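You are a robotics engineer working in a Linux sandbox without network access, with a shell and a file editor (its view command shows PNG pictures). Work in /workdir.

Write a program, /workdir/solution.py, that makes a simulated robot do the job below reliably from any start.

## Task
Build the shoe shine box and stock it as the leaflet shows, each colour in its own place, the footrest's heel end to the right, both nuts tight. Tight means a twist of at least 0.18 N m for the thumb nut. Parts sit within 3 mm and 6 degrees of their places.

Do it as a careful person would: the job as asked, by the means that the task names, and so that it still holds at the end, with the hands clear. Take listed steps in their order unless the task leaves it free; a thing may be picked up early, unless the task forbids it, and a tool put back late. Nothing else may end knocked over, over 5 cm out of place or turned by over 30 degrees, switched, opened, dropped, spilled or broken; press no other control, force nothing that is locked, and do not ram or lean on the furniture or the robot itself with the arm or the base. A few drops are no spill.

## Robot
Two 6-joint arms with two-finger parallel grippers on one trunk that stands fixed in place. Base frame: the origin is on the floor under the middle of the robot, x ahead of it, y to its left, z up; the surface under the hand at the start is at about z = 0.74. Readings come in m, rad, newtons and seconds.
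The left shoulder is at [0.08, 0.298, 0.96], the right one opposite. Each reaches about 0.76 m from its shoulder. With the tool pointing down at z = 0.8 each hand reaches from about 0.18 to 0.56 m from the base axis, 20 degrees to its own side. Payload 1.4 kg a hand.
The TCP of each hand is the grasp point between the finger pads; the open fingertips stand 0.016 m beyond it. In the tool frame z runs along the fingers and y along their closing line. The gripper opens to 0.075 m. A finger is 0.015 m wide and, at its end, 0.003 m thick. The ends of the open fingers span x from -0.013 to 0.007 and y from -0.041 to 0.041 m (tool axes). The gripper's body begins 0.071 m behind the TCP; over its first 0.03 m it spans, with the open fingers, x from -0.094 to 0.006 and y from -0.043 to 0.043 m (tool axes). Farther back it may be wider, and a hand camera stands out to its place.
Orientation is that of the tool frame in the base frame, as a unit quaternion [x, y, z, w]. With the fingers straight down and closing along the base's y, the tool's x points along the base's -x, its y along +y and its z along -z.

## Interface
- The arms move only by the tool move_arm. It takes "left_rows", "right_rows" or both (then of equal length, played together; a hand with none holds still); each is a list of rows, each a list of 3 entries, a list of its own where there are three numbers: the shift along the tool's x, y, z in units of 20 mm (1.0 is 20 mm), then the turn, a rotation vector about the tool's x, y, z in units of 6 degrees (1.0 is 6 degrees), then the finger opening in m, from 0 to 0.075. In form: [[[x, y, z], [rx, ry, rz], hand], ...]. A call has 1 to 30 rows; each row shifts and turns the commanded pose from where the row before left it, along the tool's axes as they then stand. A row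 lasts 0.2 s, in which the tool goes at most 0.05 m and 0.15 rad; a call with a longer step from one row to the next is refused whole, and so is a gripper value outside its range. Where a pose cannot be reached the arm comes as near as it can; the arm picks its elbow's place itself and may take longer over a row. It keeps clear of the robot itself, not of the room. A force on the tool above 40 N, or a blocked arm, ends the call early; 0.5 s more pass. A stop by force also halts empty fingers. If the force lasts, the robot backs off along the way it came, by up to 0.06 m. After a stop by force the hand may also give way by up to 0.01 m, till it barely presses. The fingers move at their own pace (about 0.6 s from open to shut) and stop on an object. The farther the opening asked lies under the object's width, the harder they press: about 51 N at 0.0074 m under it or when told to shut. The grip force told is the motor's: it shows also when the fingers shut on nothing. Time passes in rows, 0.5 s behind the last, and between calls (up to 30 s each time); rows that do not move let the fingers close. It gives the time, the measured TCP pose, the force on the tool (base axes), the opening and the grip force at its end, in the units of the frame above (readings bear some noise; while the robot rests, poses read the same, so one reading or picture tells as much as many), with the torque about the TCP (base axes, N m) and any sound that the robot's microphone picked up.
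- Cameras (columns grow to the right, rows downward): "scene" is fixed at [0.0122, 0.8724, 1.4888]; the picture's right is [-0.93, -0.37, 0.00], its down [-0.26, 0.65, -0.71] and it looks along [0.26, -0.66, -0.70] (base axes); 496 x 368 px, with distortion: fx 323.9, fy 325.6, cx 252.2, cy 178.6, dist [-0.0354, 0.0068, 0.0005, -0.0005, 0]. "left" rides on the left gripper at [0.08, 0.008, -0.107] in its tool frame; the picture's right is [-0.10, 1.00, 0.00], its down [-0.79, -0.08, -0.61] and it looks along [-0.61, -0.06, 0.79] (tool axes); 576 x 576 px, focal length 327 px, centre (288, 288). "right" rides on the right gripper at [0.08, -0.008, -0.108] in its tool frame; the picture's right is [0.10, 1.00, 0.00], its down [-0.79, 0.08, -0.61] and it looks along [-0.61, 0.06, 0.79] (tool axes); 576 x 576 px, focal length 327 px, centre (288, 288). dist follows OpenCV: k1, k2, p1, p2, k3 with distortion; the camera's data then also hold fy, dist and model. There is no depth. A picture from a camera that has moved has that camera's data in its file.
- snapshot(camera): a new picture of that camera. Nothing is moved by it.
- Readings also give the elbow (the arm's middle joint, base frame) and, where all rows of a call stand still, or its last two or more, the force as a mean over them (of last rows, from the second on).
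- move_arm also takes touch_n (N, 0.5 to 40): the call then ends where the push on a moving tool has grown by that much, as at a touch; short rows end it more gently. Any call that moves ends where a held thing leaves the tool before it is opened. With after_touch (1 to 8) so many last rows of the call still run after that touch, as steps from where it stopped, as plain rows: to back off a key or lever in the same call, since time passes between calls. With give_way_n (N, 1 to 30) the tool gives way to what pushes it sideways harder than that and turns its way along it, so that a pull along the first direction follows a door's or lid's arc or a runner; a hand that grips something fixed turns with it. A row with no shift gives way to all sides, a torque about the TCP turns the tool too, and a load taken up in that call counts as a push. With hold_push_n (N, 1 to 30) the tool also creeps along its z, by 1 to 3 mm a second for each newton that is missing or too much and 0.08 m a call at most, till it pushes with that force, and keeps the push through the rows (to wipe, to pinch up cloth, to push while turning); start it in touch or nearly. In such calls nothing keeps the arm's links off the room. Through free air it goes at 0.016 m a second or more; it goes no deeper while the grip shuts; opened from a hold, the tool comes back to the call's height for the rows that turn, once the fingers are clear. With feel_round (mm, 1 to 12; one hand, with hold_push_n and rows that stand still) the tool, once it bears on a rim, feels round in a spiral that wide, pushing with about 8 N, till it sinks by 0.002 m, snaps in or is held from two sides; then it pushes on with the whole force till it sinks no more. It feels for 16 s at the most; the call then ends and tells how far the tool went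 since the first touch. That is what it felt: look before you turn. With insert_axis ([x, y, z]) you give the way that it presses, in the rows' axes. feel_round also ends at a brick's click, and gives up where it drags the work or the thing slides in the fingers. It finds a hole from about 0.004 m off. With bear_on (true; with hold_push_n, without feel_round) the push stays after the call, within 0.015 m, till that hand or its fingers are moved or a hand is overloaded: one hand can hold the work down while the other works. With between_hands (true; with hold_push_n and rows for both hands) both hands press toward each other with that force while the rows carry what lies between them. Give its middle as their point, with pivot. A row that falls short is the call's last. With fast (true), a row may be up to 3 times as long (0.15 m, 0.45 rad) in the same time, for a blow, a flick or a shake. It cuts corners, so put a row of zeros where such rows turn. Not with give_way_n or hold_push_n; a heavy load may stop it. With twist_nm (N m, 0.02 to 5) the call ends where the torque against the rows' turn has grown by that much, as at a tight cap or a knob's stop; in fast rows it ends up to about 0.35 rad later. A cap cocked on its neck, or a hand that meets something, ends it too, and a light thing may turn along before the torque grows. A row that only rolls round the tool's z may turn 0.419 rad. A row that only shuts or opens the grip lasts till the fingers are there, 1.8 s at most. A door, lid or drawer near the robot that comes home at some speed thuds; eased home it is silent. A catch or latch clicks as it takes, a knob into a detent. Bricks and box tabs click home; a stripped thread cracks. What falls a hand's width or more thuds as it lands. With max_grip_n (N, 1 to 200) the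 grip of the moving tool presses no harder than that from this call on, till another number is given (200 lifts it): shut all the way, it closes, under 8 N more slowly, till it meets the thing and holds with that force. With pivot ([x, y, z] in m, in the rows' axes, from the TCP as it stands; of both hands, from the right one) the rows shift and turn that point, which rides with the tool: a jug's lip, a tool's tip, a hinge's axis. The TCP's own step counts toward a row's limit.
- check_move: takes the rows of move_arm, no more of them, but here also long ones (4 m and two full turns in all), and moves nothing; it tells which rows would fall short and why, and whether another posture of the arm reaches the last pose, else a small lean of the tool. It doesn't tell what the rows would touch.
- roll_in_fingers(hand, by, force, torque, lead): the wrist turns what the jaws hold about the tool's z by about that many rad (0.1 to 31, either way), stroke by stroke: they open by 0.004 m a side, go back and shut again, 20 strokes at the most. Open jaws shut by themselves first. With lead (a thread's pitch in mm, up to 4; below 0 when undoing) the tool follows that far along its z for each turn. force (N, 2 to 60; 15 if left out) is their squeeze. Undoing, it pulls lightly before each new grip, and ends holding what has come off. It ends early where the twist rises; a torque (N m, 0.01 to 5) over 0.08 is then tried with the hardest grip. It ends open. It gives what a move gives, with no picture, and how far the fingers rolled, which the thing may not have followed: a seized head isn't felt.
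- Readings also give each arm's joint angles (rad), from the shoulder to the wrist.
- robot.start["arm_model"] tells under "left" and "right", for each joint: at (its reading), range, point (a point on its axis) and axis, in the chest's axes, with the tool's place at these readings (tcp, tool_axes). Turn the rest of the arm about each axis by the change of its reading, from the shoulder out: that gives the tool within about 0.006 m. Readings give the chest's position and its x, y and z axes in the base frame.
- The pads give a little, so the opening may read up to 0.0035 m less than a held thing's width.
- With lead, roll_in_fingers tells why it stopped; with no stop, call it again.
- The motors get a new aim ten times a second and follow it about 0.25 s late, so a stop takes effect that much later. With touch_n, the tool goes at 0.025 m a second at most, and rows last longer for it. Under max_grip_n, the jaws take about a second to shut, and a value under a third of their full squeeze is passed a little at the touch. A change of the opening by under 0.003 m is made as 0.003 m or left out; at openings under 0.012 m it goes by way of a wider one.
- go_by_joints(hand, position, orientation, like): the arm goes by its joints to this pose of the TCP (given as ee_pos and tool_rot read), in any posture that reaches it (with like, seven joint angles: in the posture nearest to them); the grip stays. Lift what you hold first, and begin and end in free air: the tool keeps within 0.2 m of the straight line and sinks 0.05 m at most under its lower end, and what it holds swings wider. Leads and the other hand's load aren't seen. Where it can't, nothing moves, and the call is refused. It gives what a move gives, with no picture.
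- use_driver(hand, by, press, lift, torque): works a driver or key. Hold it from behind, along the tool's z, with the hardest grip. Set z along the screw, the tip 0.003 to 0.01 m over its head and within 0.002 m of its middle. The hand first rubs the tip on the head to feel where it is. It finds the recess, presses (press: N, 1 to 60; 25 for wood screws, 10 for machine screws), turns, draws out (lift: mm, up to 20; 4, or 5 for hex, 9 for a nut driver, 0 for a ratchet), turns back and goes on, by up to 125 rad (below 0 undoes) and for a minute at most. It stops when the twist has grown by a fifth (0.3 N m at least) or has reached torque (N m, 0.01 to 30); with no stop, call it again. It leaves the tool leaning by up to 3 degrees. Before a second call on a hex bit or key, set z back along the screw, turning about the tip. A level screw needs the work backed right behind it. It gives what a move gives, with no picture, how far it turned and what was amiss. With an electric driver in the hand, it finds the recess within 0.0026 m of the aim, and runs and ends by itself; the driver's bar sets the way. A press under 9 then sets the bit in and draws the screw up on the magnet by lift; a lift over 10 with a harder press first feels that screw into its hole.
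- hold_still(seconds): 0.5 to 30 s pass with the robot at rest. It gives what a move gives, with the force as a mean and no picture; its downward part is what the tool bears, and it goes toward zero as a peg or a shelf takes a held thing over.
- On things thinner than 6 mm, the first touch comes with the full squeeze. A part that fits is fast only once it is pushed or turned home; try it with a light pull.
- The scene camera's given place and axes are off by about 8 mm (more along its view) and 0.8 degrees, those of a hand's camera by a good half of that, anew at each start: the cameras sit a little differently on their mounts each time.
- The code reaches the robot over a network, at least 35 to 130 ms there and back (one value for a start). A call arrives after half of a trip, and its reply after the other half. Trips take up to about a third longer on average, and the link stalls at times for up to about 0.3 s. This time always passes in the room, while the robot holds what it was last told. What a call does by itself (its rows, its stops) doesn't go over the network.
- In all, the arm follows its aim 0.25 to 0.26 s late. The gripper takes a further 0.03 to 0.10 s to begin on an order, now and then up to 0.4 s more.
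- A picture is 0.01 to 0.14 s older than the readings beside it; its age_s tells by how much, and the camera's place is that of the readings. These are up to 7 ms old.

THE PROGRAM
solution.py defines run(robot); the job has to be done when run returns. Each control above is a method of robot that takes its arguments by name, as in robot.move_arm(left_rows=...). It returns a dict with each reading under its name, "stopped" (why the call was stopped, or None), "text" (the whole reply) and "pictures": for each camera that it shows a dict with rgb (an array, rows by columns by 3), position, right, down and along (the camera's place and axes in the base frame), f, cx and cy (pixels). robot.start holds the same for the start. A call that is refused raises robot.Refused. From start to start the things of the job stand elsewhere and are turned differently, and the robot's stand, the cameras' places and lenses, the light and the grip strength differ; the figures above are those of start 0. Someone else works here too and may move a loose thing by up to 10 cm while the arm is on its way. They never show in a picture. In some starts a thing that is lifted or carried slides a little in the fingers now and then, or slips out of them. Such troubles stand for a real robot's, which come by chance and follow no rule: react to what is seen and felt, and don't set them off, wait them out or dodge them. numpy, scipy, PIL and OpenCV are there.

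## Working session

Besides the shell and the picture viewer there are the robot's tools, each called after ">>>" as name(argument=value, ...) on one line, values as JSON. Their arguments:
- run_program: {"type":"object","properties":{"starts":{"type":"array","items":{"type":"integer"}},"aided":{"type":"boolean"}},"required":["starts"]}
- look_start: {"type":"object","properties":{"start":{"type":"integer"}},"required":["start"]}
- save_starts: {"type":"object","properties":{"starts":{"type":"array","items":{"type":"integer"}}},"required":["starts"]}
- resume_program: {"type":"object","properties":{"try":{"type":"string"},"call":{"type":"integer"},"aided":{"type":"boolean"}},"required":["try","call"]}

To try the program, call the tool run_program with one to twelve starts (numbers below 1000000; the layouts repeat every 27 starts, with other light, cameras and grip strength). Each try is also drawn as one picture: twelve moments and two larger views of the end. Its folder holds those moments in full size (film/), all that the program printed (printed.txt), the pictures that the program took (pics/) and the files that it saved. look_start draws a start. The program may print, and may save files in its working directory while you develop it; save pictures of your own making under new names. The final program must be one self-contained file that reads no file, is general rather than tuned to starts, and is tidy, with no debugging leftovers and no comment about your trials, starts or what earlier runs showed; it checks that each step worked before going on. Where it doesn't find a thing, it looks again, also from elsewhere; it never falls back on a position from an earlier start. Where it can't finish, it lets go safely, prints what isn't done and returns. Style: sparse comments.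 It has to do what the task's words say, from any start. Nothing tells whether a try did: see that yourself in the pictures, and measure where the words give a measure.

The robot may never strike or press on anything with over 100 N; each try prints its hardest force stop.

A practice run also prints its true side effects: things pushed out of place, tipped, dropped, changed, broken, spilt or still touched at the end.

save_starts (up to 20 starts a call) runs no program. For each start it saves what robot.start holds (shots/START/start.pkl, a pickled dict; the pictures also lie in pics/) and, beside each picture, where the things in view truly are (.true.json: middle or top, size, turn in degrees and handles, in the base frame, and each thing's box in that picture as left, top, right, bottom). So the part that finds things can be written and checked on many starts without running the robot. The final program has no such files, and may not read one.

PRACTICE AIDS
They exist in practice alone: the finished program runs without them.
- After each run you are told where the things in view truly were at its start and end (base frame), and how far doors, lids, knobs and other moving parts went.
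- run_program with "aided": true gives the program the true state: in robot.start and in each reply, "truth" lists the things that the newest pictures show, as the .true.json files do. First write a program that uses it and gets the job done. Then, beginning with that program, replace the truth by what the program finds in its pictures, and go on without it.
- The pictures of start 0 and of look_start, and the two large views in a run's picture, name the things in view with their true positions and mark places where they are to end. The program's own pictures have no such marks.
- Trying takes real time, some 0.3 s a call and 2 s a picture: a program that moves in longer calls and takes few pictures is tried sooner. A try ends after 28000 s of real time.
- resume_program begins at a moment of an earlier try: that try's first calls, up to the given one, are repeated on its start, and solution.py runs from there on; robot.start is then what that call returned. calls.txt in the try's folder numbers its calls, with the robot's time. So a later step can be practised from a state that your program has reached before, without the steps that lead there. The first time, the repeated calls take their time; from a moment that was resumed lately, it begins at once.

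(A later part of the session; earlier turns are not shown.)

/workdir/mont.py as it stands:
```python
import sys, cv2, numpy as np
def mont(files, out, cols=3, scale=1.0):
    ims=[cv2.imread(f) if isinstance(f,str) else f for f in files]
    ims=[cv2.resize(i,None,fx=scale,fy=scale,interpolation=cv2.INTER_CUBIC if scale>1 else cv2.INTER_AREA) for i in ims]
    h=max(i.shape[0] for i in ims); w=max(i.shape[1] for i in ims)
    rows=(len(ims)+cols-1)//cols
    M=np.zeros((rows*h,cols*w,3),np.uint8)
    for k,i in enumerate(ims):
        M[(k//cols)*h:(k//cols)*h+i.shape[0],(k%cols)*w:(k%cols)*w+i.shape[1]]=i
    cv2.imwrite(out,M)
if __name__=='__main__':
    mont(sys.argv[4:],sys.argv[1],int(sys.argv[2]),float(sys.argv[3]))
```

View /workdir/tmp/a.png

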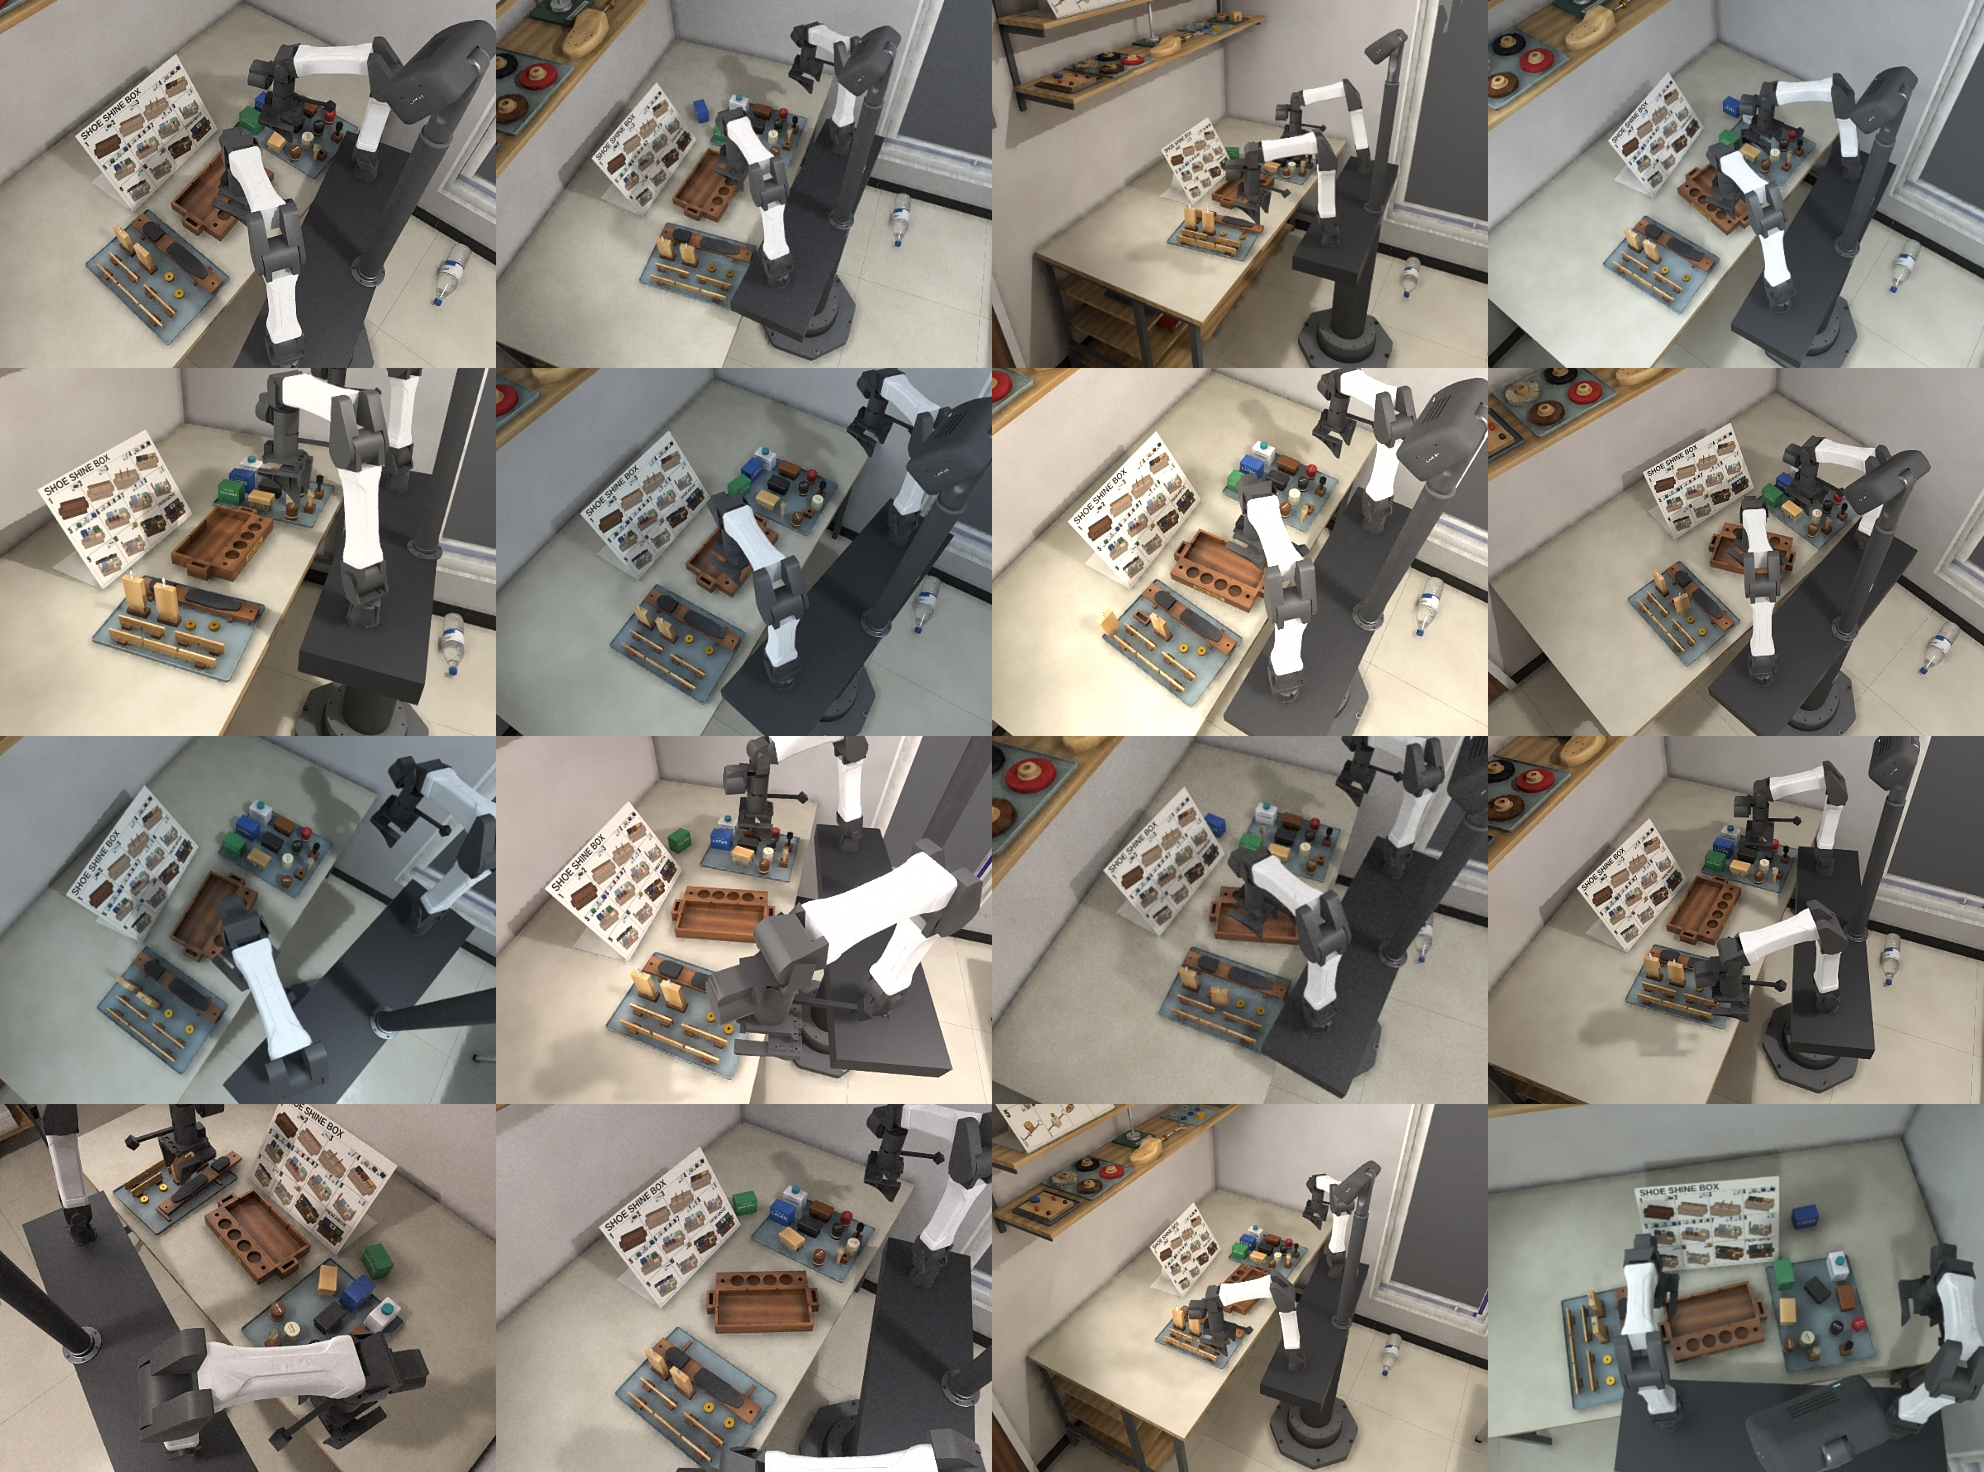

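```bash
cd /workdir; python3 - <<'E'
import pickle,numpy as np,cv2
s=pickle.load(open('shots/0/start.pkl','rb'))
p=s['pictures']['scene']
K=np.array([[p['f'],0,p['cx']],[0,p['fy'],p['cy']],[0,0,1]])
def ray(u,v):
    x=cv2.undistortPoints(np.array([[[u,v]]],float),K,p['dist'])[0,0]
    return p['right']*x[0]+p['down']*x[1]+p['along']
def hit(u,v,z):
    d=ray(u,v); return p['position']+d*(z-p['position'][2])/d[2]
a=hit(143,216,.74);b=hit(193,135,.74);print(a,b,np.linalg.norm(a-b))
for z in [.9,.93,.96,.99,1.02]:
    c=hit(65,139,z);d=hit(143,65,z);print(z,c,d,np.linalg.norm(c-d),np.dot(c-a,b-a))
for q in [(117,316),(266,331),(149,229),(272,238)]: print(hit(*q,.75))
E
```

```text
[0.53508423 0.42672937 0.74      ] [0.58906364 0.02369656 0.74      ] 0.4066315590312945
0.9 [0.81652886 0.36148717 0.9       ] [ 0.88712662 -0.13692687  0.9       ] 0.5033891146168568 0.04148696354782253
0.93 [0.77554743 0.38751873 0.93      ] [ 0.84254816 -0.08550057  0.93      ] 0.4777408920650466 0.02878323566877695
0.96 [0.734566  0.4135503 0.96     ] [ 0.7979697  -0.03407427  0.96      ] 0.45209266951323673 0.016079507789731422
0.99 [0.69358457 0.43958186 0.99      ] [0.75339124 0.01735203 0.99      ] 0.4264444469614268 0.003375779910685798
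1.02 [0.65260314 0.46561343 1.02      ] [0.70881277 0.06877833 1.02      ] 0.4007962244096168 -0.009327947968359826
[0.41255825 0.70154082 0.75      ]
[0.08363752 0.60656693 0.75      ]
[0.48477663 0.46578693 0.75      ]
[0.15201204 0.36731375 0.75      ]
```

>>> look_start(start=6)

```text
clock: 0.0
left_ee_pos: [0.3195, 0.0916, 0.9682]
left_tool_rot: [0.003, 1.0, -0.005, -0.001]
left_force: [0.1, 0.2, -0.2]
left_torque: [0.02, 0.0, 0.0]
left_finger_gap: 0.0749
left_finger_force: 0.0
left_joint angles: [0.599, 0.368, 0.0, 1.435, 1.335, 1.562, 0.592]
left_elbow: [0.1549, 0.2349, 1.2062]
right_ee_pos: [0.249, -0.4811, 1.0181]
right_tool_rot: [0.002, 1.0, -0.004, 0.003]
right_force: [0.2, -0.8, 0.0]
right_torque: [-0.01, 0.01, 0.01]
right_finger_gap: 0.0749
right_finger_force: 0.1
right_joint angles: [-0.66, 0.087, 0.0, 1.581, 1.463, 1.574, -0.654]
right_elbow: [0.094, -0.326, 1.223]
chest position: [0.0, -0.0, 0.9598]
chest axes: [[1.0, 0.0002, 0.0], [-0.0002, 1.0, 0.0], [0.0, 0.0, 1.0]]
pictures: runs/003_start6/pics/000_scene.png, runs/003_start6/pics/000_right.png, runs/003_start6/pics/000_left.png
```

```bash
cd /workdir; python3 mont.py tmp/a.png 1 3 runs/003_start6/pics/000_scene.png; ls -R runs
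```

```text
runs:
003_start6

runs/003_start6:
pics

runs/003_start6/pics:
000_left.json
000_left.png
000_right.json
000_right.png
000_scene.json
000_scene.png
```

View /workdir/tmp/a.png

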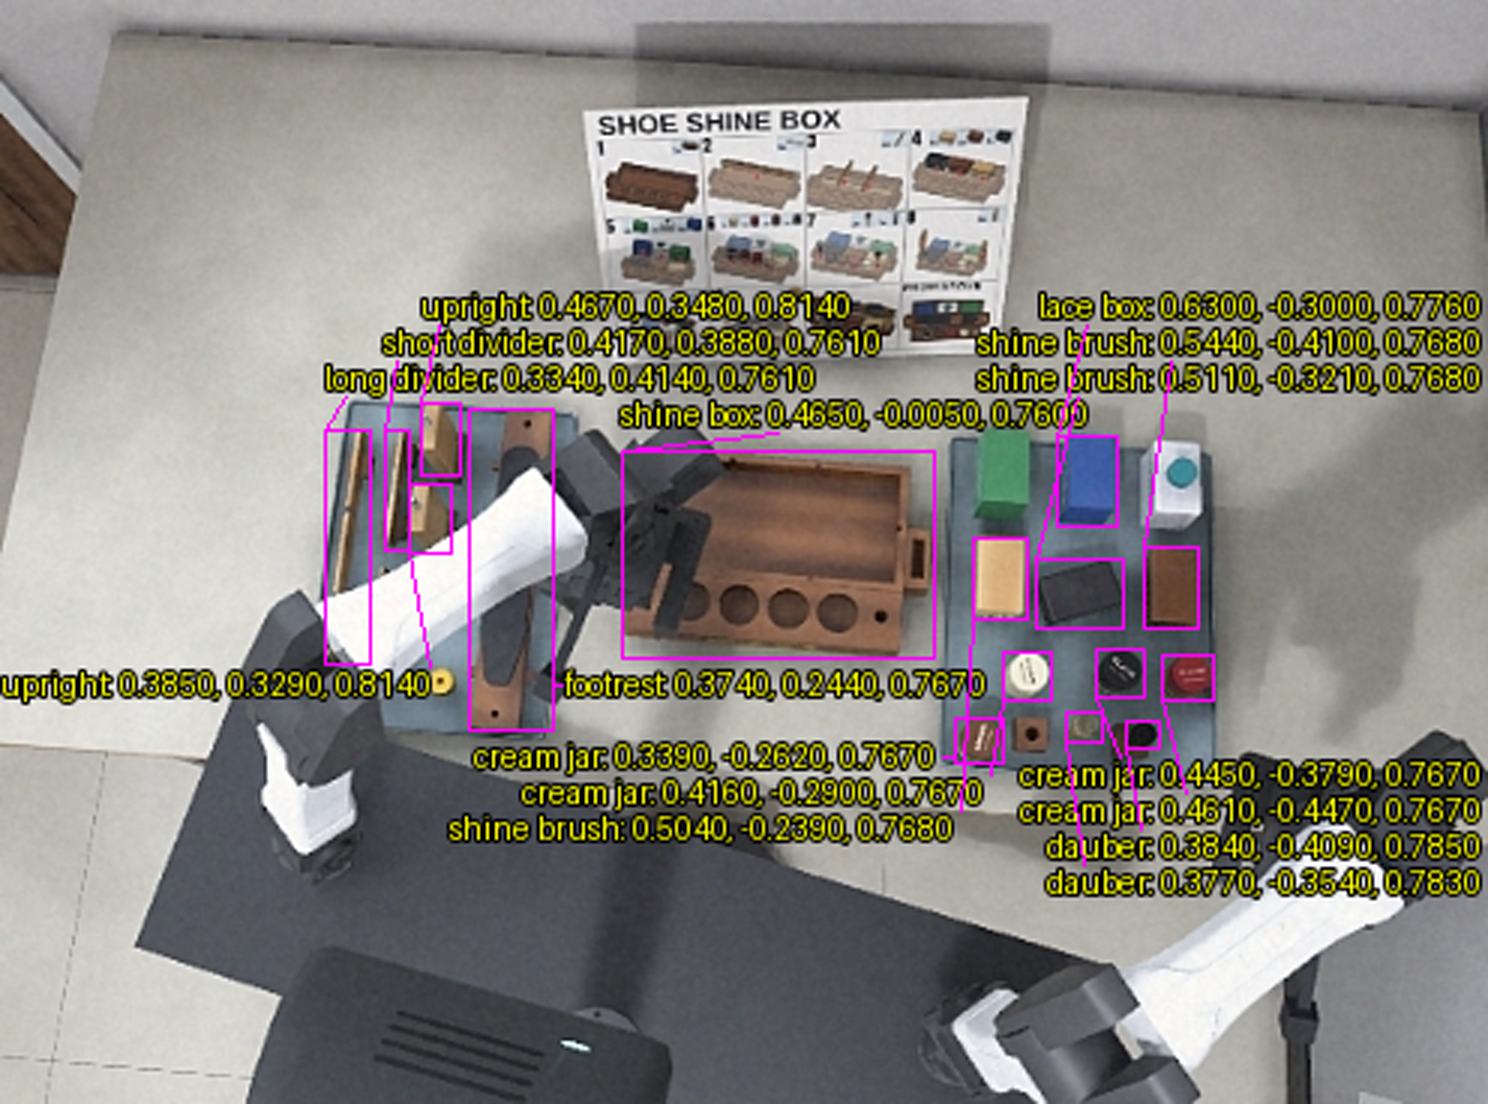

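```bash
cd /workdir; mkdir -p dev; cat > dev/base0.py <<'E'
import numpy as np, pickle, os, sys, time
from scipy.spatial.transform import Rotation as Rot
import cv2
np.set_printoptions(precision=4,suppress=True,linewidth=200)
DOWN=np.array([[-1,0,0],[0,1,0],[0,0,-1.]])
def Rz(a): return Rot.from_rotvec([0,0,a]).as_matrix()
def Ry(a): return Rot.from_rotvec([0,a,0]).as_matrix()
def Rx(a): return Rot.from_rotvec([a,0,0]).as_matrix()
def down(yaw,pitch=0,roll=0): return Rz(np.radians(yaw))@Ry(-np.radians(pitch))@Rx(np.radians(roll))@DOWN
class A:
    def __init__(s,robot):
        s.r=robot; s.last=robot.start; s.gap={'left':.075,'right':.075}; s.n=0; s.log=[]
    def pose(s,h):
        return np.array(s.last[h+'_ee_pos']),Rot.from_quat(s.last[h+'_tool_rot']).as_matrix()
    def rows(s,h,p,R,gap=None,step=.03,rstep=.12):
        p0,R0=s.pose(h); p=np.array(p,float)
        if gap is not None: s.gap[h]=gap
        w=Rot.from_matrix(R0.T@R).as_rotvec()
        n=max(1,int(np.ceil(max(np.linalg.norm(p-p0)/step,np.linalg.norm(w)/rstep))))
        out=[];Rc=R0
        for i in range(n):
            out.append([list(Rc.T@(p-p0)/n/.02),list(w/n/np.radians(6)),s.gap[h]])
            Rc=Rc@Rot.from_rotvec(w/n).as_matrix()
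        return [[[float(a) for a in r[0]],[float(a) for a in r[1]],float(r[2])] for r in out]
    def go(s,h,p,R,gap=None,step=.03,rstep=.12,**k):
        rows=s.rows(h,p,R,gap,step,rstep)
        for i in range(0,len(rows),30):
            s.last=s.r.move_arm(**{h+'_rows':rows[i:i+30]},**k)
        q,Q=s.pose(h)
        print(h,'go',np.array(p),'err mm',(q-p)*1e3,'deg',np.degrees(Rot.from_matrix(Q@R.T).as_rotvec()),s.last['stopped'],list(s.last.get('pictures',{})))
        return s.last
    def snap(s,h,name):
        r=s.r.snapshot(camera=h)
        pickle.dump({k:v for k,v in r.items()},open(name+'.pkl','wb'))
        return r
E
cat dev/base0.py > solution.py; cat >> solution.py <<'E'
def run(robot):
    print(os.getcwd(), os.listdir('.'), os.path.exists('/workdir/dev'))
    a=A(robot)
    bl=np.array([0.535,0.427,.74]); br=np.array([0.589,0.024,.74]); up=np.array([.148,.02,.262])
    ex=(br-bl); 
    R=down(7.6,22)
    r=a.go('left',[.35,.25,1.0],R,0.075)
    print(r['text']); print(r.keys())
    n=np.cross(ex,up); n/=np.linalg.norm(n); print(n)
    for j,v in enumerate([.73,.43,.15]):
        for i,u in enumerate([.125,.375,.625,.875]):
            c=bl+ex*u+up*(v-.13)
            cam=c+n*.175
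            p=cam-R@np.array([.08,.008,-.107])
            p[2]=max(p[2],.815)
            a.go('left',p,R)
            rr=a.snap('left',f'leaf{j}{i}')
    print(rr['text'],rr.keys())
    a.go('left',[.35,.25,1.0],down(0))
E
```

```text
(no output)
```

>>> run_program(starts=[0], aided=true)

```text
start 0: the program ran to its end; ended at 25 s after 26 calls; force stops 0; side effects: none; picture: runs/004_start0/film.png
truly, at the start (base frame, m): shine box middle [0.364, 0.207, 0.76], turned -73.0 degrees; long divider middle [0.256, 0.623, 0.761], turned -164.0 degrees; short divider middle [0.196, 0.559, 0.761], turned -74.0 degrees; upright middle [0.311, 0.54, 0.814], turned -74.0 degrees; short divider middle [0.34, 0.6, 0.761], turned -74.0 degrees; upright middle [0.392, 0.563, 0.814], turned -74.0 degrees; footrest middle [0.303, 0.454, 0.767], turned 16.0 degrees; cream jar middle [0.354, -0.172, 0.767], turned -118.0 degrees; cream jar middle [0.296, -0.029, 0.767], turned 8.0 degrees; cream jar middle [0.368, -0.241, 0.767], turned -68.0 degrees; cream jar middle [0.316, -0.082, 0.767], turned -162.0 degrees; dauber middle [0.291, -0.201, 0.785], turned 102.0 degrees; dauber middle [0.271, -0.103, 0.785], turned 102.0 degrees; shine brush middle [0.473, -0.117, 0.768], turned 40.0 degrees; shine brush middle [0.452, -0.206, 0.768], turned 12.0 degrees; shine brush middle [0.4, -0.023, 0.768], turned 2.0 degrees
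truly, at the end (base frame, m): shine box middle [0.364, 0.207, 0.76], turned -73.0 degrees; long divider middle [0.256, 0.623, 0.761], turned -164.0 degrees; short divider middle [0.196, 0.559, 0.761], turned -74.0 degrees; upright middle [0.311, 0.54, 0.814], turned -74.0 degrees; short divider middle [0.34, 0.6, 0.761], turned -74.0 degrees; upright middle [0.392, 0.563, 0.814], turned -74.0 degrees; footrest middle [0.303, 0.454, 0.767], turned 16.0 degrees; cream jar middle [0.354, -0.172, 0.767], turned -118.0 degrees; cream jar middle [0.296, -0.029, 0.767], turned 8.0 degrees; cream jar middle [0.368, -0.241, 0.767], turned -68.0 degrees; cream jar middle [0.316, -0.082, 0.767], turned -162.0 degrees; dauber middle [0.291, -0.201, 0.785], turned 102.0 degrees; dauber middle [0.271, -0.103, 0.785], turned 102.0 degrees; shine brush middle [0.473, -0.117, 0.768], turned 40.0 degrees; shine brush middle [0.452, -0.206, 0.768], turned 12.0 degrees; shine brush middle [0.4, -0.023, 0.768], turned 2.0 degrees
5]
left_force: [0.5, 0.6, 0.1]
left_torque: [-0.01, 0.05, -0.03]
left_finger_gap: 0.075
left_finger_force: 0.0
left_joint angles: [0.18, -0.084, 0.0, 1.847, 1.042, 1.676, 0.288]
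left_elbow: [0.058, 0.3, 1.2231]
right_ee_pos: [0.3139, -0.3532, 0.9641]
right_tool_rot: [0.002, 1.0, -0.006, -0.006]
right_force: [0.3, 0.4, 0.3]
right_torque: [0.01, -0.01, -0.01]
right_finger_gap: 0.075
right_finger_force: 0.1
right_joint angles: [-0.169, 0.127, 0.0, 1.756, 1.269, 1.585, -0.166]
right_elbow: [0.1129, -0.3089, 1.2222]
left joints allow a turn about the tool's z of: [2.443, -1.745]
chest position: [0.0, -0.0001, 0.96]
chest axes: [[1.0, 0.0, 0.0], [0.0, 1.0, 0.0], [0.0, 0.0, 1.0]]
dict_keys(['stopped', 'text', 'clock', 'left_ee_pos', 'left_tool_rot', 'left_force', 'left_torque', 'left_finger_gap', 'left_finger_force', 'left_joint angles', 'left_elbow', 'right_ee_pos', 'right_tool_rot', 'right_force', 'right_torque', 'right_finger_gap', 'right_finger_force', 'right_joint angles', 'right_elbow', "left joints allow a turn about the tool's z of", 'chest position', 'chest axes', 'truth', 'pictures'])
[-0.8611 -0.1154  0.4952]
left go [0.5942 0.3756 0.9146] err mm [ 5.426  -0.0151 14.7774] deg [ 0.4192 -1.9204  0.5175] None []
left go [0.6077 0.2749 0.9146] err mm [-0.674  -0.0651  4.3774] deg [-0.7545 -0.9404 -0.3977] None []
left go [0.6212 0.1741 0.9146] err mm [-13.374   84.3849   1.7774] deg [-0.7545 -0.9404 -0.3977] None []
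left go [0.6347 0.0734 0.9146] err mm [-27.274  176.2349   2.0774] deg [-0.7545 -0.9404 -0.3977] None []
left go [0.5498 0.3696 0.836 ] err mm [-3.274  -0.9151 -8.4226] deg [0.704  1.9501 0.7421] None []
left go [0.5633 0.2689 0.836 ] err mm [0.426  0.5349 7.2774] deg [-0.576  -1.2663 -0.6045] None []
left go [0.5768 0.1681 0.836 ] err mm [ 1.526  -0.6151  4.1774] deg [-0.2519 -0.6817 -0.0612] None []
left go [0.5903 0.0674 0.836 ] err mm [-4.474  24.3349  0.0774] deg [-0.136  -0.0662 -0.2714] None []
left go [0.5083 0.364  0.815 ] err mm [-5.134   1.0849 -8.2   ] deg [0.9431 1.7398 0.7825] None []
left go [0.5218 0.2633 0.815 ] err mm [-1.234   1.5349  4.8   ] deg [-0.4646 -0.9213 -0.691 ] None []
left go [0.5353 0.1625 0.815 ] err mm [0.966  0.4849 6.    ] deg [-0.2861 -1.157   0.2773] None []
left go [0.5488 0.0618 0.815 ] err mm [ 2.366  -2.1651 -0.6   ] deg [-0.2021  0.2676 -0.0427] None []
taken dict_keys(['stopped', 'text', 'taken', 'truth', 'pictures'])
left go [0.35 0.25 1.  ] err mm [ 3.  -3.  -4.3] deg [1.1459 0.6875 0.2292] None []
```

```bash
cd /workdir; ls -R runs/004_start0 | head -100; head -20 runs/004_start0/printed.txt; cat runs/004_start0/calls.txt | head
```

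```text
runs/004_start0:
calls.txt
film
film.png
leaf00.pkl
leaf01.pkl
leaf02.pkl
leaf03.pkl
leaf10.pkl
leaf11.pkl
leaf12.pkl
leaf13.pkl
leaf20.pkl
leaf21.pkl
leaf22.pkl
leaf23.pkl
pics
printed.txt
solution.py

runs/004_start0/film:
00_0s.png
01_0s.png
02_6s.png
03_6s.png
04_11s.png
05_11s.png
06_17s.png
07_17s.png
08_25s.png
09_25s.png
10_25s.png
11_25s.png

runs/004_start0/pics:
000_left.json
000_left.png
000_right.json
000_right.png
000_scene.json
000_scene.png
003_left.json
003_left.png
006_left.json
006_left.png
008_left.json
008_left.png
010_left.json
010_left.png
012_left.json
012_left.png
015_left.json
015_left.png
017_left.json
017_left.png
019_left.json
019_left.png
022_left.json
022_left.png
024_left.json
024_left.png
026_left.json
026_left.png
028_left.json
028_left.png
/workdir/runs/004_start0 ['.link', 'solution.py', 'printed.txt', 'pics'] True
left go [0.35 0.25 1.  ] err mm [-4.1  2.8 -5.5] deg [-0.2378  1.7958 -0.3828] None []
clock: 1.4
left_ee_pos: [0.3459, 0.2528, 0.9945]
left_tool_rot: [-0.062, 0.983, 0.011, 0.175]
left_force: [0.5, 0.6, 0.1]
left_torque: [-0.01, 0.05, -0.03]
left_finger_gap: 0.075
left_finger_force: 0.0
left_joint angles: [0.18, -0.084, 0.0, 1.847, 1.042, 1.676, 0.288]
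left_elbow: [0.058, 0.3, 1.2231]
right_ee_pos: [0.3139, -0.3532, 0.9641]
right_tool_rot: [0.002, 1.0, -0.006, -0.006]
right_force: [0.3, 0.4, 0.3]
right_torque: [0.01, -0.01, -0.01]
right_finger_gap: 0.075
right_finger_force: 0.1
right_joint angles: [-0.169, 0.127, 0.0, 1.756, 1.269, 1.585, -0.166]
right_elbow: [0.1129, -0.3089, 1.2222]
left joints allow a turn about the tool's z of: [2.443, -1.745]
1 1.4 s move_arm
2 4.0 s move_arm
3 4.2 s snapshot
4 5.6 s move_arm
5 5.7 s snapshot
6 6.6 s move_arm
7 6.7 s snapshot
8 7.6 s move_arm
9 7.7 s snapshot
10 9.6 s move_arm
```

```bash
cd /workdir; python3 mont.py tmp/a.png 3 1 runs/004_start0/pics/0{03,06,08,10,12,15,17,19,22,24,26,28}_left.png
```

```text
(no output)
```

View /workdir/tmp/a.png

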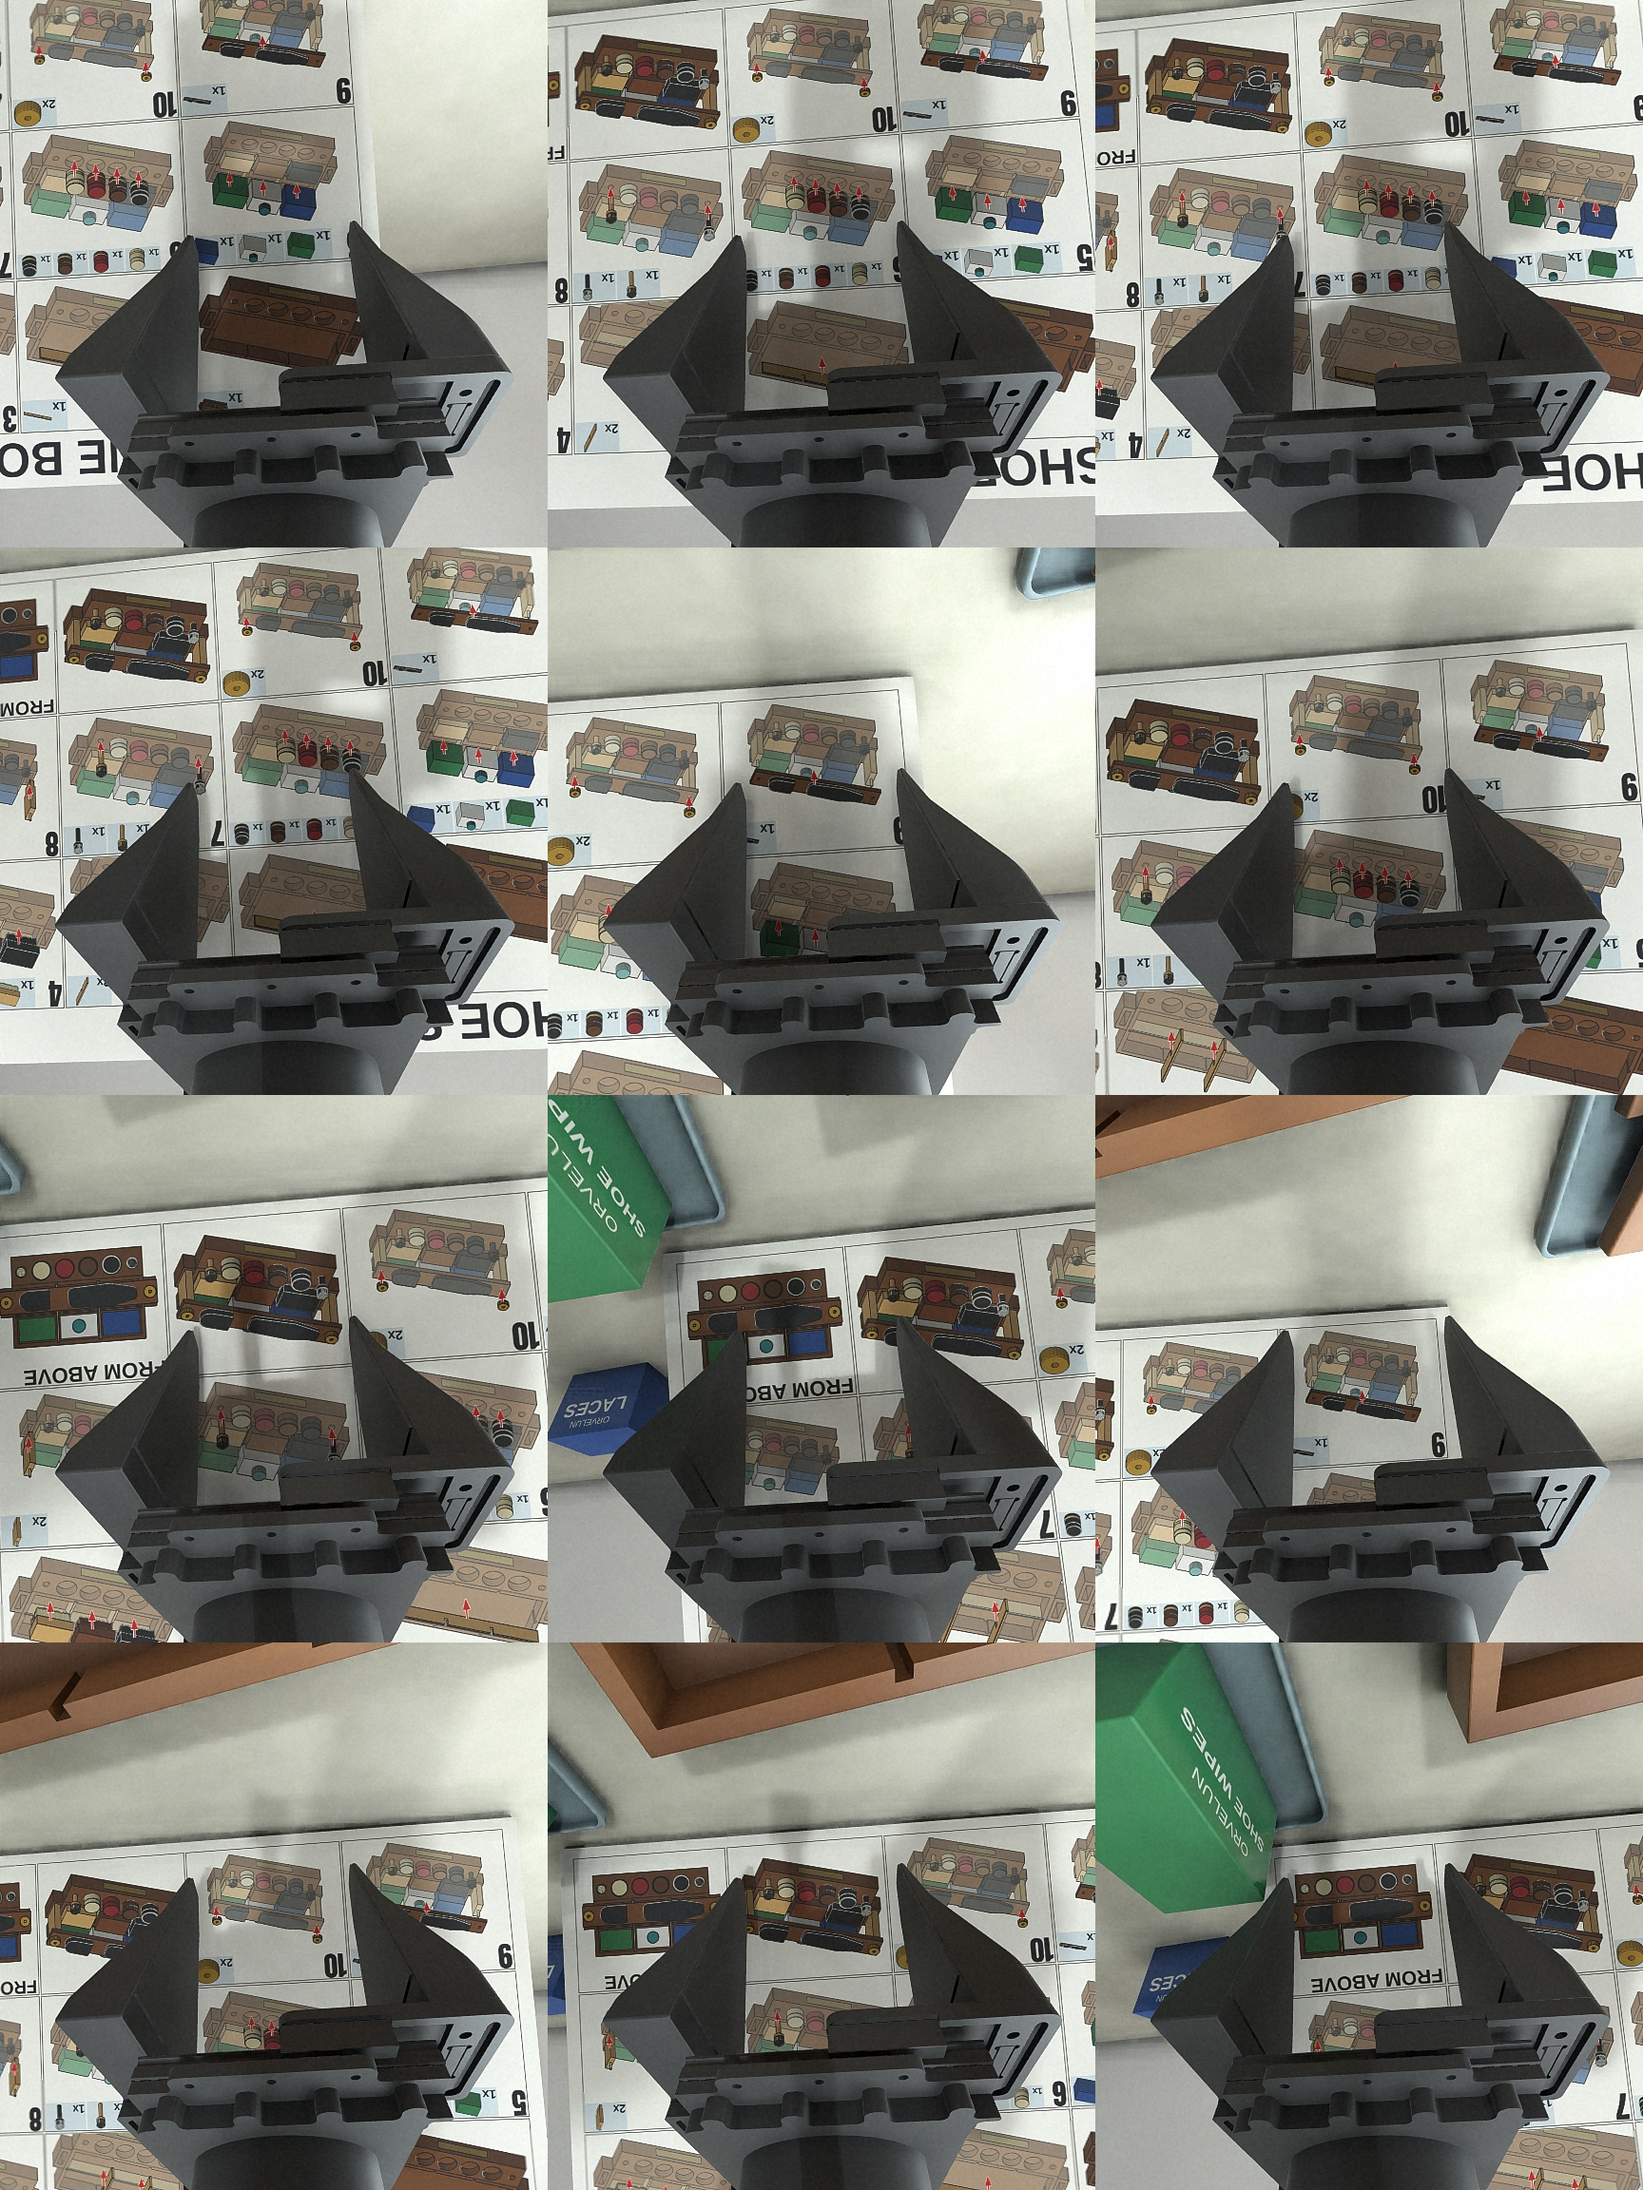

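```bash
cd /workdir; python3 - <<'E'
import cv2
from mont import mont
def c(n,x0,y0,x1,y1):
    i=cv2.imread(f'runs/004_start0/pics/0{n}_left.png')[y0:y1,x0:x1]
    return cv2.resize(i[::-1,::-1],None,fx=4,fy=4,interpolation=cv2.INTER_CUBIC)
mont([c('19',140,160,340,310),c('17',170,130,370,280),c('03',190,130,390,280),c('03',0,130,200,280),c('06',10,150,210,300),c('03',190,0,390,120)],'tmp/a.png',2,1)
E
```

```text
(no output)
```

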